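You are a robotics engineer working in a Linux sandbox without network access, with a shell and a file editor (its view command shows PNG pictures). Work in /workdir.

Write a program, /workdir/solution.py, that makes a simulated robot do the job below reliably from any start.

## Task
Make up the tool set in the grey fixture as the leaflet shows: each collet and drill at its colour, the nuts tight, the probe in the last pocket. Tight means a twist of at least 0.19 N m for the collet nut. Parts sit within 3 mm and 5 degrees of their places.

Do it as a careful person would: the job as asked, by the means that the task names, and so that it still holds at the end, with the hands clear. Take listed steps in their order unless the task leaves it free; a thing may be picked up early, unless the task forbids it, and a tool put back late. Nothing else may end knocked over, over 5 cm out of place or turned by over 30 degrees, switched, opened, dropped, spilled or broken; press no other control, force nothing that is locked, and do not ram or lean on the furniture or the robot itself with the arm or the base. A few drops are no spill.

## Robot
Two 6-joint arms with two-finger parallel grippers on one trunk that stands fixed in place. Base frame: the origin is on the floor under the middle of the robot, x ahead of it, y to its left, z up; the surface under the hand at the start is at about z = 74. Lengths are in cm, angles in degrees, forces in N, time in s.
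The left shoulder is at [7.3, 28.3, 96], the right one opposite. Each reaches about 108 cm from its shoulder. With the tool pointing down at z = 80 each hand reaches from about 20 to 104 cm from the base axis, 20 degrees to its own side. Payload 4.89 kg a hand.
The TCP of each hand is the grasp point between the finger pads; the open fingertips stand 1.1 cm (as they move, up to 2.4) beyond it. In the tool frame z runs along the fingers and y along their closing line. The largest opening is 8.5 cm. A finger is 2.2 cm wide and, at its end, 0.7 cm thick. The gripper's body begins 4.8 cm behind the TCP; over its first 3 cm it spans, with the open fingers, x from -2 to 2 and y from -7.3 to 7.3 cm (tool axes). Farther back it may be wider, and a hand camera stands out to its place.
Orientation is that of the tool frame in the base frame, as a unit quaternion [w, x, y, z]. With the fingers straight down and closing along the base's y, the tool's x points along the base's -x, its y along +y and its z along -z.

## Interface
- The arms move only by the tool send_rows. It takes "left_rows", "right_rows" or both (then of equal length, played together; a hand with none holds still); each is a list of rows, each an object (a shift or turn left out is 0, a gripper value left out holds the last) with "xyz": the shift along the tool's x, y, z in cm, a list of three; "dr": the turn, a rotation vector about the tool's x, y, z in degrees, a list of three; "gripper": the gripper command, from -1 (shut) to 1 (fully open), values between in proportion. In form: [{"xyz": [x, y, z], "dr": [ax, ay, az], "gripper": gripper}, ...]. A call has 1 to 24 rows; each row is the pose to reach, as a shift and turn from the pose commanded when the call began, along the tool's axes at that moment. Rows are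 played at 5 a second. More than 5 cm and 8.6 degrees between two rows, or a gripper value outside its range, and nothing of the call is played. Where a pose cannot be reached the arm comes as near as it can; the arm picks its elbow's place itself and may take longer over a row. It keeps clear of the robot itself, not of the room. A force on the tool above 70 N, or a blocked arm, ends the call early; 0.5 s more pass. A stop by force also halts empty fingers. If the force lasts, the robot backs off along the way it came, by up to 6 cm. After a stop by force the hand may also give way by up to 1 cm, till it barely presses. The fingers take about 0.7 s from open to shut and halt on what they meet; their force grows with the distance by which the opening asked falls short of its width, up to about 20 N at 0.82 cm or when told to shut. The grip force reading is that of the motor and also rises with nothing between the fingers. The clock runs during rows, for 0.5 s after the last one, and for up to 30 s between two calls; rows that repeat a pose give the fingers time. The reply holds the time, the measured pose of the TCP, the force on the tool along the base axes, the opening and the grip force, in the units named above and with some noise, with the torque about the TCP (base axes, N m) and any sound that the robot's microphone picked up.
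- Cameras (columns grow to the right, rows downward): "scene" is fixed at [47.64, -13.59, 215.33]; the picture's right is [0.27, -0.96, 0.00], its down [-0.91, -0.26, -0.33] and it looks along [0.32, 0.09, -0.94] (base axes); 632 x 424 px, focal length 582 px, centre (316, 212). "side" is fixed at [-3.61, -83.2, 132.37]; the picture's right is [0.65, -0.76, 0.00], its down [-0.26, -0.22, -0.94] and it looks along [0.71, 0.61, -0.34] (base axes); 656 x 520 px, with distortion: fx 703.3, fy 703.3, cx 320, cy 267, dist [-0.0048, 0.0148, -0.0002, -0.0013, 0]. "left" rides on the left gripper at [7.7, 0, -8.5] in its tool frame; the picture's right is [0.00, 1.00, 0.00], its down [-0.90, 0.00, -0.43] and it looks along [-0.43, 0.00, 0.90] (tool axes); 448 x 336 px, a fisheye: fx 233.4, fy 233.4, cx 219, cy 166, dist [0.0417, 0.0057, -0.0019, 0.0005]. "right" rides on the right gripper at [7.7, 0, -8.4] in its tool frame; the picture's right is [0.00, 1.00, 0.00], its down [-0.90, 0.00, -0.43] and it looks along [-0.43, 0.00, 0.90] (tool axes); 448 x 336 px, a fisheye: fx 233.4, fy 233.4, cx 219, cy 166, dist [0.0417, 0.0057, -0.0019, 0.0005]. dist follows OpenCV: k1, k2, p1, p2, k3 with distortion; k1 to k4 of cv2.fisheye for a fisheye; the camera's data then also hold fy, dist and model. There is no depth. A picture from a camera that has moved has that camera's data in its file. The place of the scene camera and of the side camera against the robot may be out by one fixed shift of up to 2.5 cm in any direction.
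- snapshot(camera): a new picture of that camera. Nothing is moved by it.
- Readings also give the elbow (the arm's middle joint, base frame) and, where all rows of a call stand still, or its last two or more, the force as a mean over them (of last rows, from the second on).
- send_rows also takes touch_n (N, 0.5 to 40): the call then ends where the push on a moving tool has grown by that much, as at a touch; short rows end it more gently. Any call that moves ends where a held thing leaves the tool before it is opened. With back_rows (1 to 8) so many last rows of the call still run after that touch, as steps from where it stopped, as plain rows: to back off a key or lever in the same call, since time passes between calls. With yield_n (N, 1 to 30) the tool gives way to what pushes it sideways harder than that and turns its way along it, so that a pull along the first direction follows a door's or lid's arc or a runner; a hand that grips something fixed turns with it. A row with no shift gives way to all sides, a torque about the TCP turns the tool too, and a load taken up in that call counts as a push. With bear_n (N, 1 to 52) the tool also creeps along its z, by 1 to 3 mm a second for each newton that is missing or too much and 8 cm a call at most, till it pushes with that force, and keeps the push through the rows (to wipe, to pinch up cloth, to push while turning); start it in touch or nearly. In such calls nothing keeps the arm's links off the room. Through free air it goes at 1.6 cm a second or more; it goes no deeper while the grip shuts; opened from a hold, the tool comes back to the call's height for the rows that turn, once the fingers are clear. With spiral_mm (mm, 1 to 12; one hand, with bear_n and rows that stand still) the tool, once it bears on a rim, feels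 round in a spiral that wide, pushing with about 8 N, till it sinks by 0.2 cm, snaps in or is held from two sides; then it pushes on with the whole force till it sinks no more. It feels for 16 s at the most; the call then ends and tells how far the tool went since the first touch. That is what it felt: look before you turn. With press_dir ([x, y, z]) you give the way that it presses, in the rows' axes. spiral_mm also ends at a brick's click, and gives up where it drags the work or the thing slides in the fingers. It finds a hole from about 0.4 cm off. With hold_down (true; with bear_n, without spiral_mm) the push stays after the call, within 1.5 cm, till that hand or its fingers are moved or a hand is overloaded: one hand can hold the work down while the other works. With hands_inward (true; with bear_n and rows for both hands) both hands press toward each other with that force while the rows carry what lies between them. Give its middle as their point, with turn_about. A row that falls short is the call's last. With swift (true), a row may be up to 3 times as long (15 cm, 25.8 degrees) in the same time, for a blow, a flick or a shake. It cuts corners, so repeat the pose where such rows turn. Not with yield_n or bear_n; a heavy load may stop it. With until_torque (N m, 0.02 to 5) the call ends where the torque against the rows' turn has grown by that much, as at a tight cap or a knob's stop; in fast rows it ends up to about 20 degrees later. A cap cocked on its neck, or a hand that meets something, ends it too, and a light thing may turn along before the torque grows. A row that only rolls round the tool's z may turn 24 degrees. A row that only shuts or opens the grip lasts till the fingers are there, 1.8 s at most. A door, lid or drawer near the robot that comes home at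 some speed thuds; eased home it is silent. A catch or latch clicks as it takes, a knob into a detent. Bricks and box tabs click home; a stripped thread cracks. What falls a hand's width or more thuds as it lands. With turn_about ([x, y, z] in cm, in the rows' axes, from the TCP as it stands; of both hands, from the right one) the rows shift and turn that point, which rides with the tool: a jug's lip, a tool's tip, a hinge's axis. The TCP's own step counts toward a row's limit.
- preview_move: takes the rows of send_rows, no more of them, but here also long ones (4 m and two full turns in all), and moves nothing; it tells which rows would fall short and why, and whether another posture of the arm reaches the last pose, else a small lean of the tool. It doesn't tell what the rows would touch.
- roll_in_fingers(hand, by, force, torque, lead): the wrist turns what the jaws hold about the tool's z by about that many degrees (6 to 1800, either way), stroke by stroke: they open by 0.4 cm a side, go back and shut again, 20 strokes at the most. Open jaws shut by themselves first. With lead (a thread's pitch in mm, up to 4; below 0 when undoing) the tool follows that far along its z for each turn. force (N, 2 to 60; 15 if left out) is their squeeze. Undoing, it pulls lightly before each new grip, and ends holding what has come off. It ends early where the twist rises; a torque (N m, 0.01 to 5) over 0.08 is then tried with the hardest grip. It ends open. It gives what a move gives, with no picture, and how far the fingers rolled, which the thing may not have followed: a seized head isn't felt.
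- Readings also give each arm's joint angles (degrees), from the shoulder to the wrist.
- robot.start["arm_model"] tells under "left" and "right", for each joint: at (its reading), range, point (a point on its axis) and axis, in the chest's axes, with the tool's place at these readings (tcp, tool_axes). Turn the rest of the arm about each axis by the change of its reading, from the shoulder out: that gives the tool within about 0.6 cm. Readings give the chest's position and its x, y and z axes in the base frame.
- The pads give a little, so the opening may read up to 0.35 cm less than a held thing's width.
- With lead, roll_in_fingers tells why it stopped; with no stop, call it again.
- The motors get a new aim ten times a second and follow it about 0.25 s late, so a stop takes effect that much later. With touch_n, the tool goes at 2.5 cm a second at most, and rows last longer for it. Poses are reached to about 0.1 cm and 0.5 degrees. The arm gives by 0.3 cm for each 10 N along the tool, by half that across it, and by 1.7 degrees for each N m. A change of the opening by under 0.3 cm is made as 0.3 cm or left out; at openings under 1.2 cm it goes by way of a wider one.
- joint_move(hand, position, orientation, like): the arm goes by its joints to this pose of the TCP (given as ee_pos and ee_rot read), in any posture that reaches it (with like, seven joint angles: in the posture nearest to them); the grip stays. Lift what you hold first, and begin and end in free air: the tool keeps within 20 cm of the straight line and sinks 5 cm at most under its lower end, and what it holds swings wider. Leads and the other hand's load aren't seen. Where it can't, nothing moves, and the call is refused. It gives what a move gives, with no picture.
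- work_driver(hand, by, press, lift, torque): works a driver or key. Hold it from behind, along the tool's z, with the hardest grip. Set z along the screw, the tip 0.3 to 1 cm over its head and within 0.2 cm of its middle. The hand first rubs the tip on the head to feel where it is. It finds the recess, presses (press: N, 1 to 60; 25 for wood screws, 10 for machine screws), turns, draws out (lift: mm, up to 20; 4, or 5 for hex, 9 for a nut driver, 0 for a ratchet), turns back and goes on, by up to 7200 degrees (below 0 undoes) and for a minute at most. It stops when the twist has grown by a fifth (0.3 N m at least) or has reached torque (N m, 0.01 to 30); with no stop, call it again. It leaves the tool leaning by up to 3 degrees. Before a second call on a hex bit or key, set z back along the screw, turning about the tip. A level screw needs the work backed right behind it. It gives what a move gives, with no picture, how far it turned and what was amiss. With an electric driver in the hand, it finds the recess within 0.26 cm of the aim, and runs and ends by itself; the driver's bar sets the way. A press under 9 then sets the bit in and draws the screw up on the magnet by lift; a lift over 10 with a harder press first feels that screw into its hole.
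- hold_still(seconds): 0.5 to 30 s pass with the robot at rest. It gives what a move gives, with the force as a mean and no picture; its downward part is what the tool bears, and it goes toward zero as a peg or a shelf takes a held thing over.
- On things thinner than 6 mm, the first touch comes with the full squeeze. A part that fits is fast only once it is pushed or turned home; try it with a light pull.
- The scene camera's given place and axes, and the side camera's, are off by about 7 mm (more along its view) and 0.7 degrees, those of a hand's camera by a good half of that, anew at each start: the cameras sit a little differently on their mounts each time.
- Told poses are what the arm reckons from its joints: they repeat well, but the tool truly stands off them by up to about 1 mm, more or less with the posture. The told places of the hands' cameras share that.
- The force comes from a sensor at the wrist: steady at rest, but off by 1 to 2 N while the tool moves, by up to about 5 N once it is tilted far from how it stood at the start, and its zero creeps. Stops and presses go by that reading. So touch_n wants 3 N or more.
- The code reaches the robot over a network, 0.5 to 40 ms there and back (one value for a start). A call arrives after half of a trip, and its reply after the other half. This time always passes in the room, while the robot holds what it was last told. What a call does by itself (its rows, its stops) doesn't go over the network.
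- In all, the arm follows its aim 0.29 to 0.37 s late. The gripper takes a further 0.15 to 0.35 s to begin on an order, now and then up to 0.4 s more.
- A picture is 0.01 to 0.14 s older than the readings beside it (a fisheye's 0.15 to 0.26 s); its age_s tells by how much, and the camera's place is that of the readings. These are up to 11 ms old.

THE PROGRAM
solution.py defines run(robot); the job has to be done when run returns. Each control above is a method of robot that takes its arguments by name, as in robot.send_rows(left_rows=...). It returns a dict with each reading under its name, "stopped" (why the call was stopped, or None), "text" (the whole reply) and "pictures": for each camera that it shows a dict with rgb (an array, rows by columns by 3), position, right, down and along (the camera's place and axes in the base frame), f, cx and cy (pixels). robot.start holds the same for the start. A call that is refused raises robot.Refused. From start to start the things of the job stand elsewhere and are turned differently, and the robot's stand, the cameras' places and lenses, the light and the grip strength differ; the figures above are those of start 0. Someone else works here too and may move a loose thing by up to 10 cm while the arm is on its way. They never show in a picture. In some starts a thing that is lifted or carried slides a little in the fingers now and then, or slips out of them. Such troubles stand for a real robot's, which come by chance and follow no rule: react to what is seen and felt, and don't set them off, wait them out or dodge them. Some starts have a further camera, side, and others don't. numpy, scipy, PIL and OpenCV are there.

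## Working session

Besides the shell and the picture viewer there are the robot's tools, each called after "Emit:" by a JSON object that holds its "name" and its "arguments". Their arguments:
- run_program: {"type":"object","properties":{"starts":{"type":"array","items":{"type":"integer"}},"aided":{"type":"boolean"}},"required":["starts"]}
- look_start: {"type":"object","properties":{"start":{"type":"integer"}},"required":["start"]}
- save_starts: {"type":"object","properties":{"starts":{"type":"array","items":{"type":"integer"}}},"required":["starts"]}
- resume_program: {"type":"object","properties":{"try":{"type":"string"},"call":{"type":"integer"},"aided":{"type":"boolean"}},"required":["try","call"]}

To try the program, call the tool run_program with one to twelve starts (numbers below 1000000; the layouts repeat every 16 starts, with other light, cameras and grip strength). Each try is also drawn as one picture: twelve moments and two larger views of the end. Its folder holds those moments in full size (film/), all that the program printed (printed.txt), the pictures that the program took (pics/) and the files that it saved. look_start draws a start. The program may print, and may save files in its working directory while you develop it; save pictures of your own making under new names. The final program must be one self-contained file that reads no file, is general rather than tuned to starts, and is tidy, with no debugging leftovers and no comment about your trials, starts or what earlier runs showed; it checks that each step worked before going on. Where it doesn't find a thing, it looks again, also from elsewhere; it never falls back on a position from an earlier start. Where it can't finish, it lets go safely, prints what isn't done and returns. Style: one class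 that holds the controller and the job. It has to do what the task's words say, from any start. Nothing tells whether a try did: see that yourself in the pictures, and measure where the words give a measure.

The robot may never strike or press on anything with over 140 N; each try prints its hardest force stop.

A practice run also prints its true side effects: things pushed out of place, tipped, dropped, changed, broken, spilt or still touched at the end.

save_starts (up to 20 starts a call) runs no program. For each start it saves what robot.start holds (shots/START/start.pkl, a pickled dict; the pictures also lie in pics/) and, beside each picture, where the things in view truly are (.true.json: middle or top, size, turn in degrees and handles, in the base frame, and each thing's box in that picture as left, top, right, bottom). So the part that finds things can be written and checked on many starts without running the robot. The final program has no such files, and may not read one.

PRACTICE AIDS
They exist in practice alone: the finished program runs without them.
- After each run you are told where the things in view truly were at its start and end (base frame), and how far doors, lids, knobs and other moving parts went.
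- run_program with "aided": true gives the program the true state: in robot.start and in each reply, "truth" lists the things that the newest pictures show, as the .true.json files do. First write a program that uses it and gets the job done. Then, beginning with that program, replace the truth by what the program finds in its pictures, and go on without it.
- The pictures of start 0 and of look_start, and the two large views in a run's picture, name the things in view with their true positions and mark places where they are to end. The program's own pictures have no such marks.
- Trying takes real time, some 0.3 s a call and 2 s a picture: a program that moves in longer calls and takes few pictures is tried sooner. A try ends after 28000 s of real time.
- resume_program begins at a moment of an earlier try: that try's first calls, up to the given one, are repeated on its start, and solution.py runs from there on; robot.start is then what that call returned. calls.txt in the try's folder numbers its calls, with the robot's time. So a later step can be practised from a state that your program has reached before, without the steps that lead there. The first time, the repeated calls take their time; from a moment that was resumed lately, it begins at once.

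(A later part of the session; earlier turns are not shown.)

Emit:
{"name": "run_program", "arguments": {"starts": [5,8,6,12], "aided": true}}

```text
start 5: the program did not end by itself; ended at 1579 s after 604 calls; force stops 0; side effects: none; picture: runs/018_start5/film.png
truly, at the start (base frame, cm): collet holder middle [64.8, 28.9, 76.2], turned -73.0 degrees; red-topped collet middle [82.0, 13.0, 75.7], turned 36.0 degrees; red-banded drill middle [78.1, -9.1, 79.0], turned -91.0 degrees; collet holder middle [84.8, 42.6, 76.2], turned -20.0 degrees; blue-topped collet middle [83.8, 27.6, 75.7], turned -83.0 degrees; blue-banded drill middle [77.8, -19.1, 79.2], turned -91.0 degrees; collet holder middle [68.7, 44.6, 76.2], turned 148.0 degrees; green-topped collet middle [77.2, 1.5, 75.1], turned -7.0 degrees; green-banded drill middle [78.2, -4.1, 79.5], turned -91.0 degrees; collet holder middle [75.7, -44.8, 76.2], turned -177.0 degrees; yellow-topped collet middle [71.7, 22.8, 75.7], turned -3.0 degrees; yellow-banded drill middle [78.0, -14.1, 79.7], turned -91.0 degrees; setting probe middle [103.7, -32.7, 76.1], turned 52.0 degrees; collet nut middle [70.1, 12.3, 75.1], turned -112.0 degrees; collet nut middle [66.4, 4.5, 75.1], turned -39.0 degrees; collet nut middle [66.7, -3.0, 75.1], turned -70.0 degrees
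truly, at the end (base frame, cm): collet holder middle [90.0, 10.0, 81.0], turned -90.0 degrees; red-topped collet middle [90.0, 17.9, 86.5], turned 42.0 degrees; red-banded drill middle [90.0, 17.9, 88.0], turned -99.0 degrees; collet holder middle [90.0, -6.0, 81.0], turned -89.0 degrees; blue-topped collet middle [90.0, 10.0, 86.5], turned 177.0 degrees; blue-banded drill middle [77.8, -19.1, 79.2], turned -91.0 degrees; collet holder middle [90.0, 18.0, 81.0], turned -91.0 degrees; green-topped collet middle [90.0, 2.0, 86.5], turned 143.0 degrees; green-banded drill middle [78.2, -4.1, 79.5], turned -91.0 degrees; collet holder middle [90.0, 2.0, 81.0], turned 88.0 degrees; yellow-topped collet middle [90.0, -6.0, 86.5], turned -20.0 degrees; yellow-banded drill middle [78.0, -14.1, 79.7], turned -91.0 degrees; setting probe middle [103.7, -32.7, 76.1], turned 52.0 degrees; collet nut middle [70.1, 12.3, 75.1], turned -112.0 degrees; collet nut middle [66.4, 4.5, 75.1], turned -39.0 degrees; collet nut middle [66.7, -3.0, 75.1], turned -70.0 degrees

start 8: the program ran to its end; ended at 2772 s after 1108 calls; force stops 0; side effects: none; picture: runs/018_start8/film.png
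truly, at the start (base frame, cm): collet holder middle [77.4, 34.1, 80.5], turned 154.0 degrees; red-topped collet middle [75.2, -4.0, 75.7], turned 130.0 degrees; red-banded drill middle [77.4, -15.1, 79.0], turned -99.0 degrees; collet holder middle [65.2, 30.8, 76.2], turned -81.0 degrees; blue-topped collet middle [84.1, 22.2, 75.7], turned 71.0 degrees; blue-banded drill middle [75.9, -25.0, 79.2], turned -99.0 degrees; collet holder middle [100.3, 26.3, 76.2], turned -77.0 degrees; green-topped collet middle [82.5, 0.5, 75.7], turned -175.0 degrees; green-banded drill middle [78.1, -10.1, 79.5], turned -99.0 degrees; collet holder middle [98.5, -34.3, 76.2], turned -49.0 degrees; yellow-topped collet middle [79.0, 22.3, 75.7], turned 150.0 degrees; yellow-banded drill middle [76.6, -20.0, 79.7], turned -99.0 degrees; setting probe middle [80.6, -33.1, 83.9], turned -73.0 degrees; collet nut middle [63.8, 10.8, 75.1], turned -162.0 degrees; collet nut middle [66.3, 2.8, 75.1], turned 63.0 degrees; collet nut middle [68.5, -4.9, 75.1], turned 120.0 degrees
truly, at the end (base frame, cm): collet holder middle [90.0, 13.0, 81.0], turned 88.0 degrees; red-topped collet middle [90.0, 13.0, 86.5], turned 140.0 degrees; red-banded drill middle [90.0, 13.0, 88.0], turned -108.0 degrees; collet holder middle [90.0, 5.0, 81.0], turned -88.0 degrees; blue-topped collet middle [90.0, 5.0, 86.5], turned -21.0 degrees; blue-banded drill middle [90.0, 4.9, 88.2], turned -120.0 degrees; collet holder middle [90.1, -11.0, 81.0], turned -90.0 degrees; green-topped collet middle [90.0, -3.0, 86.5], turned -173.0 degrees; green-banded drill middle [90.1, -3.0, 88.5], turned -92.0 degrees; collet holder middle [90.0, -3.0, 81.0], turned -90.0 degrees; yellow-topped collet middle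 [90.1, -11.1, 86.5], turned 92.0 degrees; yellow-banded drill middle [90.1, -11.1, 88.7], turned 180.0 degrees; setting probe middle [80.6, -33.1, 83.9], turned -73.0 degrees; collet nut middle [68.8, 2.9, 76.1], turned -31.0 degrees; collet nut middle [90.0, 13.0, 87.3], turned 67.0 degrees; collet nut middle [90.0, 5.0, 87.3], turned 152.0 degrees

start 6: the program ran to its end; ended at 1893 s after 743 calls; force stops 0; side effects: none; picture: runs/018_start6/film.png
truly, at the start (base frame, cm): collet holder middle [69.4, 41.5, 76.2], turned 61.0 degrees; red-topped collet middle [80.9, 3.6, 75.7], turned 12.0 degrees; red-banded drill middle [77.8, -14.2, 79.0], turned -102.0 degrees; collet holder middle [101.8, 39.1, 76.2], turned -26.0 degrees; blue-topped collet middle [81.8, 17.5, 75.7], turned 104.0 degrees; blue-banded drill middle [75.7, -24.0, 79.2], turned -102.0 degrees; collet holder middle [82.4, 38.1, 76.0], turned 177.0 degrees; green-topped collet middle [75.2, 3.6, 76.2], turned -92.0 degrees; green-banded drill middle [78.9, -9.3, 79.5], turned -102.0 degrees; collet holder middle [71.1, -44.5, 76.2], turned 36.0 degrees; yellow-topped collet middle [70.9, 14.0, 75.1], turned -71.0 degrees; yellow-banded drill middle [76.8, -19.1, 79.7], turned -102.0 degrees; setting probe middle [95.8, -28.1, 76.2], turned 61.0 degrees; collet nut middle [66.3, 11.7, 75.1], turned -23.0 degrees; collet nut middle [66.2, 3.4, 75.1], turned 111.0 degrees; collet nut middle [65.5, -6.7, 75.1], turned 43.0 degrees
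truly, at the end (base frame, cm): collet holder middle [90.0, 12.9, 81.0], turned 91.0 degrees; red-topped collet middle [90.0, 13.0, 86.5], turned 23.0 degrees; red-banded drill middle [90.1, 13.0, 88.0], turned 102.0 degrees; collet holder middle [90.0, -11.0, 81.0], turned 89.0 degrees; blue-topped collet middle [90.0, 5.0, 86.5], turned 99.0 degrees; blue-banded drill middle [90.0, 5.0, 88.2], turned -87.0 degrees; collet holder middle [90.0, 5.1, 81.0], turned -92.0 degrees; green-topped collet middle [90.0, -3.1, 86.5], turned -100.0 degrees; green-banded drill middle [95.8, -10.2, 74.5], turned 16.0 degrees; collet holder middle [90.0, -3.1, 81.0], turned 92.0 degrees; yellow-topped collet middle [90.0, -11.0, 86.5], turned 132.0 degrees; yellow-banded drill middle [76.8, -19.1, 79.7], turned -102.0 degrees; setting probe middle [95.8, -28.1, 76.2], turned 61.0 degrees; collet nut middle [66.3, 11.7, 75.1], turned -23.0 degrees; collet nut middle [66.2, 3.4, 75.1], turned 111.0 degrees; collet nut middle [65.5, -6.7, 75.1], turned 43.0 degrees

start 12: the program did not end by itself; ended at 916 s after 380 calls; force stops 0; side effects: none; picture: runs/018_start12/film.png
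truly, at the start (base frame, cm): collet holder middle [84.4, 39.6, 76.2], turned -34.0 degrees; red-topped collet middle [66.3, 0.6, 75.7], turned 31.0 degrees; red-banded drill middle [77.5, -13.0, 79.0], turned -90.0 degrees; collet holder middle [101.6, 31.2, 76.2], turned 53.0 degrees; blue-topped collet middle [83.9, 21.9, 75.7], turned 136.0 degrees; blue-banded drill middle [77.5, -23.0, 79.2], turned -90.0 degrees; collet holder middle [65.1, 27.3, 76.2], turned -149.0 degrees; green-topped collet middle [83.1, 1.5, 75.7], turned 91.0 degrees; green-banded drill middle [77.5, -8.0, 79.5], turned -90.0 degrees; collet holder middle [68.0, -44.2, 76.2], turned 174.0 degrees; yellow-topped collet middle [77.5, 12.0, 76.2], turned -90.0 degrees; yellow-banded drill middle [77.5, -18.0, 79.7], turned -90.0 degrees; setting probe middle [89.9, -27.9, 76.1], turned -11.0 degrees; collet nut middle [70.0, 14.1, 75.1], turned -116.0 degrees; collet nut middle [66.2, 6.7, 75.1], turned -150.0 degrees; collet nut middle [68.9, -9.2, 75.1], turned 10.0 degrees
truly, at the end (base frame, cm): collet holder middle [90.0, -3.0, 81.0], turned -91.0 degrees; red-topped collet middle [89.9, 13.0, 86.5], turned 50.0 degrees; red-banded drill middle [77.5, -13.0, 79.0], turned -90.0 degrees; collet holder middle [90.0, -11.0, 81.0], turned -91.0 degrees; blue-topped collet middle [82.0, 13.6, 75.7], turned 136.0 degrees; blue-banded drill middle [77.5, -23.0, 79.2], turned -90.0 degrees; collet holder middle [90.0, 13.0, 81.0], turned -89.0 degrees; green-topped collet middle [83.1, 1.5, 75.7], turned 91.0 degrees; green-banded drill middle [77.5, -8.0, 79.5], turned -90.0 degrees; collet holder middle [90.0, 5.0, 81.0], turned 91.0 degrees; yellow-topped collet middle [77.5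, 12.0, 76.2], turned -90.0 degrees; yellow-banded drill middle [77.5, -18.0, 79.7], turned -90.0 degrees; setting probe middle [95.7, -30.0, 76.1], turned -12.0 degrees; collet nut middle [70.0, 14.1, 75.1], turned -116.0 degrees; collet nut middle [66.2, 6.7, 75.1], turned -150.0 degrees; collet nut middle [68.9, -9.2, 75.1], turned 10.0 degrees
```

```bash
cd /workdir; ls runs | tail -8; for s in 5 12; do echo == $s; ls runs/018_start$s | head -20; tail -c 1500 runs/018_start$s/printed.txt; tail -n 15 runs/018_start$s/out.txt | cut -c1-220; done; cat /tmp/mock.txt | tail -30 | cut -c1-200
```

```text
016_start5
017_start5
017_start6
017_start8
018_start12
018_start5
018_start6
018_start8
== 5
calls.txt
film
film.png
out.txt
pics
printed.txt
solution.py
state118.pkl
state176.pkl
state225.pkl
state245.pkl
state264.pkl
state308.pkl
state328.pkl
state360.pkl
state422.pkl
state45.pkl
state482.pkl
state542.pkl
state602.pkl
    yellow collet[89.98 -5.99 86.5 ]t0 err[-0.02  0.01 -0.  ]t0 b0.55
    drill block[ 78.   -11.62  77.4 ]t0 b0.86
    rack[81.02 33.99 81.5 ]t0 b0.70
    tray[77.31 14.82 75.4 ]t0 b0.99
    rack[ 81.03 -30.    81.5 ]t0 b0.67
    leaflet[118.21  10.53 100.08]t29 b0.00
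    probe[103.95 -32.48  76.3 ]t89 err[0.25 0.22 0.2 ]t92 b0.74
    nut[70.07 12.33 75.12]t0 err[-0.03  0.03  0.02]t0 b0.96
    nut[ 68.42 -13.86  75.12]t0 err[  1.72 -10.86   0.02]t0 b0.95
    nut[66.65 -3.02 75.12]t0 err[-0.05 -0.02  0.02]t0 b0.93
    nut[66.43  4.54 75.12]t0 err[0.03 0.04 0.02]t0 b0.92
    yellow drill[ 78.01 -14.13  79.75]t0 err[ 0.01 -0.03  0.05]t0 b0.70
    green drill[78.28 -4.1  79.5 ]t0 err[ 0.08  0.   -0.  ]t0 b0.66
    blue drill[ 77.95 -19.13  79.25]t0 err[ 0.15 -0.03  0.05]t0 b0.59
#602 t1530 fill blue blue drill
== 12
calls.txt
film
film.png
out.txt
pics
printed.txt
solution.py
state134.pkl
state165.pkl
state213.pkl
state250.pkl
state298.pkl
state318.pkl
state45.pkl
state66.pkl
  #312 t780 insert left red red collet
    #314 load False red collet[90.09 13.03 90.42]t0 err[0.09 0.03 0.02]t0 w2.45
    -> release red collet[90.05 12.99 87.65]t0 err[ 0.15 -0.01  1.15]t0
  #318 sighted True red collet[90.04 13.02 86.62]t0 err[0.14 0.02 0.12]t0 b0.93 n1
#318 t790 fill blue blue collet
  #323 refind blue collet[83.93 21.87 75.75]t0 err[ 0.03 -0.03  0.05]t0 b0.95 n2
  #323 t800 pick plan(left blue collet[83.93 21.87 75.75]t0 err[ 0.03 -0.03  0.05]t0 z[-0.06  0.42 -0.91] cam0.4 w2.44 o4.6 s2.56) [_,_]
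    #326 refind blue collet[83.93 21.87 75.75]t0 err[1.93 8.27 0.05]t0 b0.00 n1
    #331 refind blue collet[83.93 21.87 75.75]t0 err[1.93 8.27 0.05]t0 b-0.00 n2
    #331 TROUBLE in inspect: the blue collet isn't where it was
Mishap: the blue collet isn't where it was.
#331 t814 let_go 
#331 t814 review blue blue collet
  #337 sighted False blue collet[90.04  5.02 87.6 ]t0 err[ 8.04 -8.58 11.9 ]t0 b0.00 n2
#337 t829 survey 
```

```bash
cd /workdir/dev/src; wc -l *; cat g_job.py
```

```text
   25 a_head.py
  130 b_geom.py
  157 c_kinds.py
  163 d2_detect.py
   81 d3_grips.py
  184 d_pics.py
  313 e_motion.py
  167 f_plan.py
   50 f_survey0.py
  354 g_job.py
  105 z_dev.py
 1729 total

    # ----------------------------------------------------------------------------- handling

    def close_views(self, hand, thing):
        self.set_grip(hand, OPEN)
        side_on = thing.kind.family == "drill" and thing.rot[2, 2] > 0.7
        target = thing.pos + thing.rot[:, 2] * (thing.kind.length / 2 if thing.kind.length < 11 else 7.9)
        return self.look_around(hand, target, (-45, 45), 40 if side_on else 62)

    def inspect(self, hand, thing):
        """Measure a part with the hand that is to work on it. Returns the views."""
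        views = self.close_views(hand, thing)
        need(self.refind(thing, views), f"the {thing.kind.name} isn't where it was")
        return views

    def reach_in(self, hand, pos, way, name):
        """Go straight from the stand-off to a grip."""
        self.way_out = hand, way, self.opening[hand]
        need(not self.glide(hand, pos, step=0.5, touch_n=6), f"the fingers met something at the {name}")

    def back_out(self):
        """Open the hand that reached in, and draw it back."""
        (hand, way, opening), self.way_out = self.way_out, None
        self.set_grip(hand, opening)
        self.glide(hand, self.aim[hand][0] + STAND_OFF * way)

    def pick(self, plan, views):
        """Grip a part as planned, after a last look to see that it is still there."""
        hand, thing, before = plan.hand, plan.thing, Record(**vars(plan.thing))
        for doubted in (False, True):
            self.set_grip(hand, plan.opening)
            need(self.travel(hand, plan.pos + STAND_OFF * plan.way, plan.rot), f"no way to the {thing.kind.name}")
            view = self.snap(hand)
            if doubted or self.refind(Record(**vars(thing)), [view]):
                break
            views = self.inspect(hand, thing)
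        self.refind(thing, [*views, view])
        need(norm(middle_of(thing) - middle_of(before)) < 0.6, f"the {thing.kind.name} has moved")
        change = thing.rot @ before.rot.T
        pos, rot = thing.pos + change @ (plan.pos - before.pos), change @ plan.rot
        self.glide(hand, pos + (STAND_OFF - 1) * plan.way, rot)
        self.reach_in(hand, pos, plan.way, thing.kind.name)
        width = self.set_grip(hand, 0)
        need(max(plan.grip.width - 0.7, 0.15) < width < plan.grip.span + 0.3, f"the fingers missed the {thing.kind.name}")
        self.load[hand] = Record(**vars(gripped(thing, *self.pose(hand))), width=width, thing=thing)
        self.things = without(self.things, [thing])

    def lift(self, plan, views):
        rise = self.lift_for(plan.thing)
        self.pick(plan, views)
        need(not self.glide(plan.hand, self.aim[plan.hand][0] + rise * UP), f"the {plan.thing.kind.name} is stuck")
        self.way_out = None

    def held(self, hand):
        """The part in the hand, where it is now."""
        return placed(self.load[hand], *self.pose(hand))

    def holding(self, hand):
        return self.load[hand] is not None and self.reading[f"{hand}_grip_width"] > 0.5 * self.load[hand].width

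    def check_load(self, hand):
        """See and feel whether the part is still in the hand. Returns whether it has slid or turned there."""
        load = self.load[hand]
        need(self.holding(hand), f"the {load.kind.name} slipped out")
        view, (pos, rot) = self.snap(hand), self.pose(hand)
        options = [self.held(hand), self.held(hand)]
        fit(options[1], [view], [[*0.4 * rot[:, 0], 0, 0, 0], [*0.4 * rot[:, 2], 0, 0, 0], [0, 0, 0, *5 * rot[:, 1]]],
            (0.8, 0.6, 0.4, 0.3, 0.2, 0.12))
        shifted = belief(options[1], [view]) > belief(options[0], [view]) + 0.15
        if shifted:
            load.pos, load.rot = (options[1].pos - pos) @ rot, rot.T @ options[1].rot
        return shifted

    def giving(self, hand, goal, rise):
        """The best tool pose for putting the held part at the goal, or None."""
        load = self.load[hand]
        give = one_of(self.holds(hand, goal, Record(pos=load.pos[None], rot=load.rot[None], span=load.width), rise), 0)
        return give if np.isfinite(give.score) else None

    def carry(self, hand, goal, rise):
        """Bring the held part over the goal. Returns the plan for putting it there."""
        for _ in range(3):
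            give = self.giving(hand, goal, rise)
            need(give, f"the {goal.kind.name} can't be put down as it is held")
            need(self.travel(hand, give.pos + rise * UP, give.rot), f"no way with the {goal.kind.name}")
            if not self.check_load(hand):
                break
        return give

    def release(self, hand, way, opening):
        """Let go and draw back. Returns the part where it was let go."""
        thing, now = self.load[hand].thing, self.held(hand)
        thing.pos, thing.rot = now.pos, now.rot
        self.things.append(thing)
        self.load[hand], self.way_out = None, (hand, way, opening)
        self.back_out()
        return thing

    def lay_down(self, hand, spot):
        give = self.carry(hand, spot, 3.0)
        self.glide(hand, give.pos - 0.3 * UP, step=0.4, touch_n=3)
        self.set_down(self.release(hand, give.way, give.opening))

    def stage(self, hand, thing, goal, rise):
        """Lay a part down on a free spot from where it can go to the goal."""
        views = self.inspect(hand, thing)
        for spot in self.free_spots(thing, goal):
            plan = self.transfer(thing, spot, 3.0, [hand])
            if plan and self.transfer(spot, goal, rise):
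                self.lift(plan, views)
                self.lay_down(hand, spot)
                return
        raise Trouble(f"no spot to lay the {thing.kind.name} down")

    def drag(self, hand, thing):
        """Slide a lying part out of a tight spot."""
        views = self.inspect(hand, thing)
        plan = self.drag_for(thing, [hand])
        need(plan, f"no grip on the {thing.kind.name}")
        self.pick(plan, views)
        shares = np.r_[np.linspace(0, 1, int(max(norm(plan.slide.shift) / 0.5, abs(plan.slide.angle) / 3)) + 2), 1]
        pos, rot = slid(thing, plan.slide, shares, *self.aim[hand])
        self.play(hand, pos, rot, touch_n=15)
        self.glide(hand, self.aim[hand][0] - 1.5 * UP, step=0.3, touch_n=3)
        self.set_down(self.release(hand, self.aim[hand][1] @ plan.rot.T @ plan.way, plan.opening))
        self.inspect(hand, thing)

    def make_handy(self, things, goal, rise):
        """Move one of the parts to where it is easier to take."""
        grips_on = [(*self.best_grip(thing), thing) for thing in things]
        score, hand, thing = max(grips_on, key=lambda option: option[0])
        if score < EASY:
            plans = [plan for thing in things if abs(thing.rot[2, 2]) < 0.5 and (plan := self.drag_for(thing))]
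            if plans:
                plan = max(plans, key=lambda plan: plan.score)
                return self.drag(plan.hand, plan.thing)
        need(np.isfinite(score), f"no grip on the {thing.kind.name}")
        return self.stage(hand, thing, Record(**{**vars(goal), "kind": thing.kind}), rise)

    # -------------------------------------------------------------------------------- steps

    @staticmethod
    def goal_at(station, kind):
        """Where a part is let go at its station, and by how much it is lowered to there."""
        _, loose, high = HEIGHTS[kind.family]
        return Record(kind=kind, pos=station.pos + loose * UP, rot=np.eye(3)), high - loose

    def clear_out(self):
        """While the fixture is empty, get the long parts out of the tight spots around it."""
        filled = unseen(self.fixture.pos, (4.6, 37, 20), self.fixture.rot)
        for _ in range(20):
            self.things.append(filled)
            cramped = [thing for thing in self.loose(HOLDER) + self.loose(PROBE) if self.best_grip(thing)[0] < EASY]
            self.things.pop()
            if not cramped:
                return
            station = min(self.stations, key=lambda station: norm(station.pos - cramped[0].pos))
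            self.make_handy(cramped, *self.goal_at(station, HOLDER))

    def centre(self, hand, station):
        """Measure where the station's axis is for this hand, by its collet."""
        collet = station.parts[1]
        self.inspect(hand, collet)
        for thing in [station, *station.parts]:
            thing.pos = np.r_[collet.pos[:2], thing.pos[2]]

    def fetch(self, station, kind):
        """Lift a part of the kind in a grip that suits the station. Returns the hand."""
        for _ in range(8):
            need(self.loose(kind), f"no {kind.name} is to be seen")
            plans = [plan for thing in self.loose(kind) if (plan := self.transfer(thing, *self.goal_at(station, kind)))]
            if not plans:
                self.make_handy(self.loose(kind), *self.goal_at(station, kind))
                continue
            plan = max(plans, key=lambda plan: plan.score)
            if kind.family in ("drill", "nut"):
                self.centre(plan.hand, station)
            views = self.inspect(plan.hand, plan.thing)
            plan = self.transfer(plan.thing, *self.goal_at(station, kind), [plan.hand])
            if plan:
                self.lift(plan, views)
                return plan.hand
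        raise Trouble(f"no way to fetch the {kind.name}")

    def insert(self, hand, station, kind):
        """Lower the held part into its station and let go of it there."""
        goal, rise = self.goal_at(station, kind)
        for _ in range(2):
            give = self.carry(hand, goal, rise)
            self.glide(hand, give.pos, step=0.4, touch_n=4 if kind.length < 11 else 7)
            need(self.holding(hand), f"the {kind.name} slipped out")
            short = self.pose(hand)[0][2] - give.pos[2]
            if short < 0.8:
                part = self.release(hand, give.way, give.opening)
                part.pos, part.rot = goal.pos + short * UP, np.eye(3)
                station.parts.append(part)
                return
            self.check_load(hand)
            self.glide(hand, give.pos + rise * UP)
        raise Trouble(f"the {kind.name} didn't go in")

    def sighted(self, part, views):
        """Whether the views show a part at its station. If so, its height is set by them."""
        seat = TABLE + HEIGHTS[part.kind.family][0]
        options = [Record(kind=part.kind, pos=np.r_[part.pos[:2], seat + above], rot=np.eye(3)) for above in (0, 0.7)]
        for option in options * bool(views):
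            fit(option, views, [[*0.04 * X, 0, 0, 0], [*0.04 * Y, 0, 0, 0], [*0.5 * UP, 0, 0, 0]], (0.4, 0.3, 0.2, 0.12))
        best = max(options, key=lambda option: belief(option, views))
        if belief(best, views) < 0.38:
            return False
        part.pos = np.r_[part.pos[:2], best.pos[2]]
        return True

    def height_of(self, hand, part):
        """How far a part at its station stands above its place."""
        need(self.sighted(part, [self.snap(hand)]) or self.sighted(part, self.close_views(hand, part)),
             f"the {part.kind.name} isn't to be seen at its place")
        return part.pos[2] - TABLE - HEIGHTS[part.kind.family][0]

    def twist_felt(self, hand, part):
        """The torque on the hand about the part's axis."""
        self.reading = self.robot.hold_still(seconds=0.6)
        lever = (self.pose(hand)[0] - part.pos) / 100
        return self.reading[f"{hand}_torque"][2] + np.cross(lever, self.reading[f"{hand}_wrist_force"])[2]

    def start_turning(self, part):
        """Put the open hand around a part at its station. Returns the stroke that it can give it."""
        stroke = self.stroke_for(part, turning_grip(part.kind))
        self.set_grip(stroke.hand, stroke.width + 1.2)
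        need(self.travel(stroke.hand, stroke.pos[0] + STAND_OFF * stroke.way[0], stroke.rot[0]), f"no way to the {part.kind.name}")
        self.reach_in(stroke.hand, stroke.pos[0], stroke.way[0], part.kind.name)
        return stroke

    def turn_once(self, stroke, pos, limit):
        """Grip and turn through the poses till the torque grows by the limit. Returns whether it did, and the last row."""
        hand = stroke.hand
        need(abs(self.set_grip(hand, 0) - stroke.width) < 0.5, "the fingers missed the part to be turned")
        resisted = self.play(hand, pos, stroke.rot, until_torque=limit)
        last = int(norm(turn_between(stroke.rot, self.pose(hand)[1])).argmin())
        self.way_out = hand, stroke.way[last], stroke.width + 1.2
        return resisted, last

    def seat(self, hand, part):
        """Turn a part, bearing lightly on it, till it has sunk to its place."""
        for _ in range(7):
            above = self.height_of(hand, part)
            if above < 0.28:
                return
            stroke = self.start_turning(part)
            self.turn_once(stroke, stroke.pos - (0.12 if part.kind.length > 11 else above) * UP, 0.2)
            self.back_out()
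            hand = stroke.hand
        raise Trouble(f"the {part.kind.name} doesn't sink to its place")

    def tighten(self, nut):
        """Screw a nut down in strokes till it takes the twist that makes it tight."""
        stroke, gone = self.start_turning(nut), 0.0
        hand, room = stroke.hand, nut.pos[2] - TABLE - HEIGHTS["nut"][0]
        for _ in range(40):
            sunk = np.minimum(THREAD * (gone + 7.5 * np.arange(len(stroke.pos))) / 360, max(room, 0))
            pos = stroke.pos - (0.1 + sunk[:, None]) * UP
            resisted, last = self.turn_once(stroke, pos, 0.15)
            if resisted:
                last = min(last + 4, len(pos) - 1)
                self.play(hand, pos[max(last - 4, 0):last + 1], stroke.rot[max(last - 4, 0):last + 1])
            twist = self.twist_felt(hand, nut)
            self.set_grip(hand, stroke.width + 1.2)
            if twist - self.twist_felt(hand, nut) > TIGHT:
                self.back_out()
                need(self.height_of(hand, nut) < 0.28, "the nut is jammed above its place")
                return
            gone += 7.5 * last
            self.play(hand, stroke.pos[last::-1] - sunk[last] * UP, stroke.rot[last::-1])
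        raise Trouble("the nut doesn't come tight")

    def fill(self, station, kind):
        """One step of the leaflet at one station."""
        hand = "left" if station.pos[1] > 0 else "right"
        if not any(part.kind is kind for part in station.parts):
            hand = self.fetch(station, kind)
            self.insert(hand, station, kind)
        part = station.parts[-1]
        if kind is NUT:
            self.height_of(hand, part)
            self.tighten(part)
        else:
            self.seat(hand, part)
        part.pos = station.pos + HEIGHTS[kind.family][0] * UP

    # ----------------------------------------------------------------------------- recovery

    def let_go(self):
        """Empty the hands, laying down what they still hold."""
        for hand in SIDE:
            if self.holding(hand) and not self.way_out:
                spots = self.free_spots(self.held(hand), self.held(hand))
                for spot in itertools.islice((spot for spot in spots if self.giving(hand, spot, 3.0)), 4):
                    with suppress(Trouble):
                        self.lay_down(hand, spot)
                        break
            if self.holding(hand):
                self.glide(hand, self.aim[hand][0] - 30 * UP, step=0.5, touch_n=4)
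                self.release(hand, -self.aim[hand][1][:, 2], min(self.load[hand].width + 1.2, OPEN))
            self.load[hand] = None
        if self.way_out:
            self.back_out()

    def review(self, station, kind):
        """See whether the part that was being put in is at its station, whatever went wrong."""
        self.things = without(self.things, [part for part in station.parts if part.kind is kind])
        station.parts = [part for part in station.parts if part.kind is not kind]
        part = self.goal_at(station, kind)[0]
        self.things.append(part)
        if self.sighted(part, self.close_views("left" if station.pos[1] > 0 else "right", part)):
            station.parts.append(part)

    def attempt(self, step, *place):
        """Do a step. After a mishap, get clear, look at everything anew and try again."""
        for count in range(ATTEMPTS):
            try:
                if count:
                    self.let_go()
                    if place:
                        self.review(*place)
                if count or self.fixture is None:
                    self.survey()
                step(*place)
                return True
            except (Trouble, self.robot.Refused) as trouble:
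                print(f"Mishap: {trouble}.")
        return False

    def steps(self):
        """The leaflet's steps in their order, as (station, kind of part)."""
        tools = self.stations[:4]
        return [*((station, HOLDER) for station in tools), *((station, COLLETS[station.name]) for station in tools),
                *((station, DRILLS[station.name]) for station in tools), *((station, NUT) for station in tools),
                *((station, PROBE) for station in self.stations[4:])]

    def run(self):
        self.attempt(self.clear_out)
        left = self.steps()
        while left and self.attempt(self.fill, *left[0]):
            left.pop(0)
        self.let_go()
        self.clear_hands()
        for station, kind in left:
            print(f"Not done: the {kind.name} at the {station.name} pocket.")
        if self.fixture is None:
            print("Nothing is done: the fixture wasn't found.")


def run(robot):
    ToolSetJob(robot).run()
```

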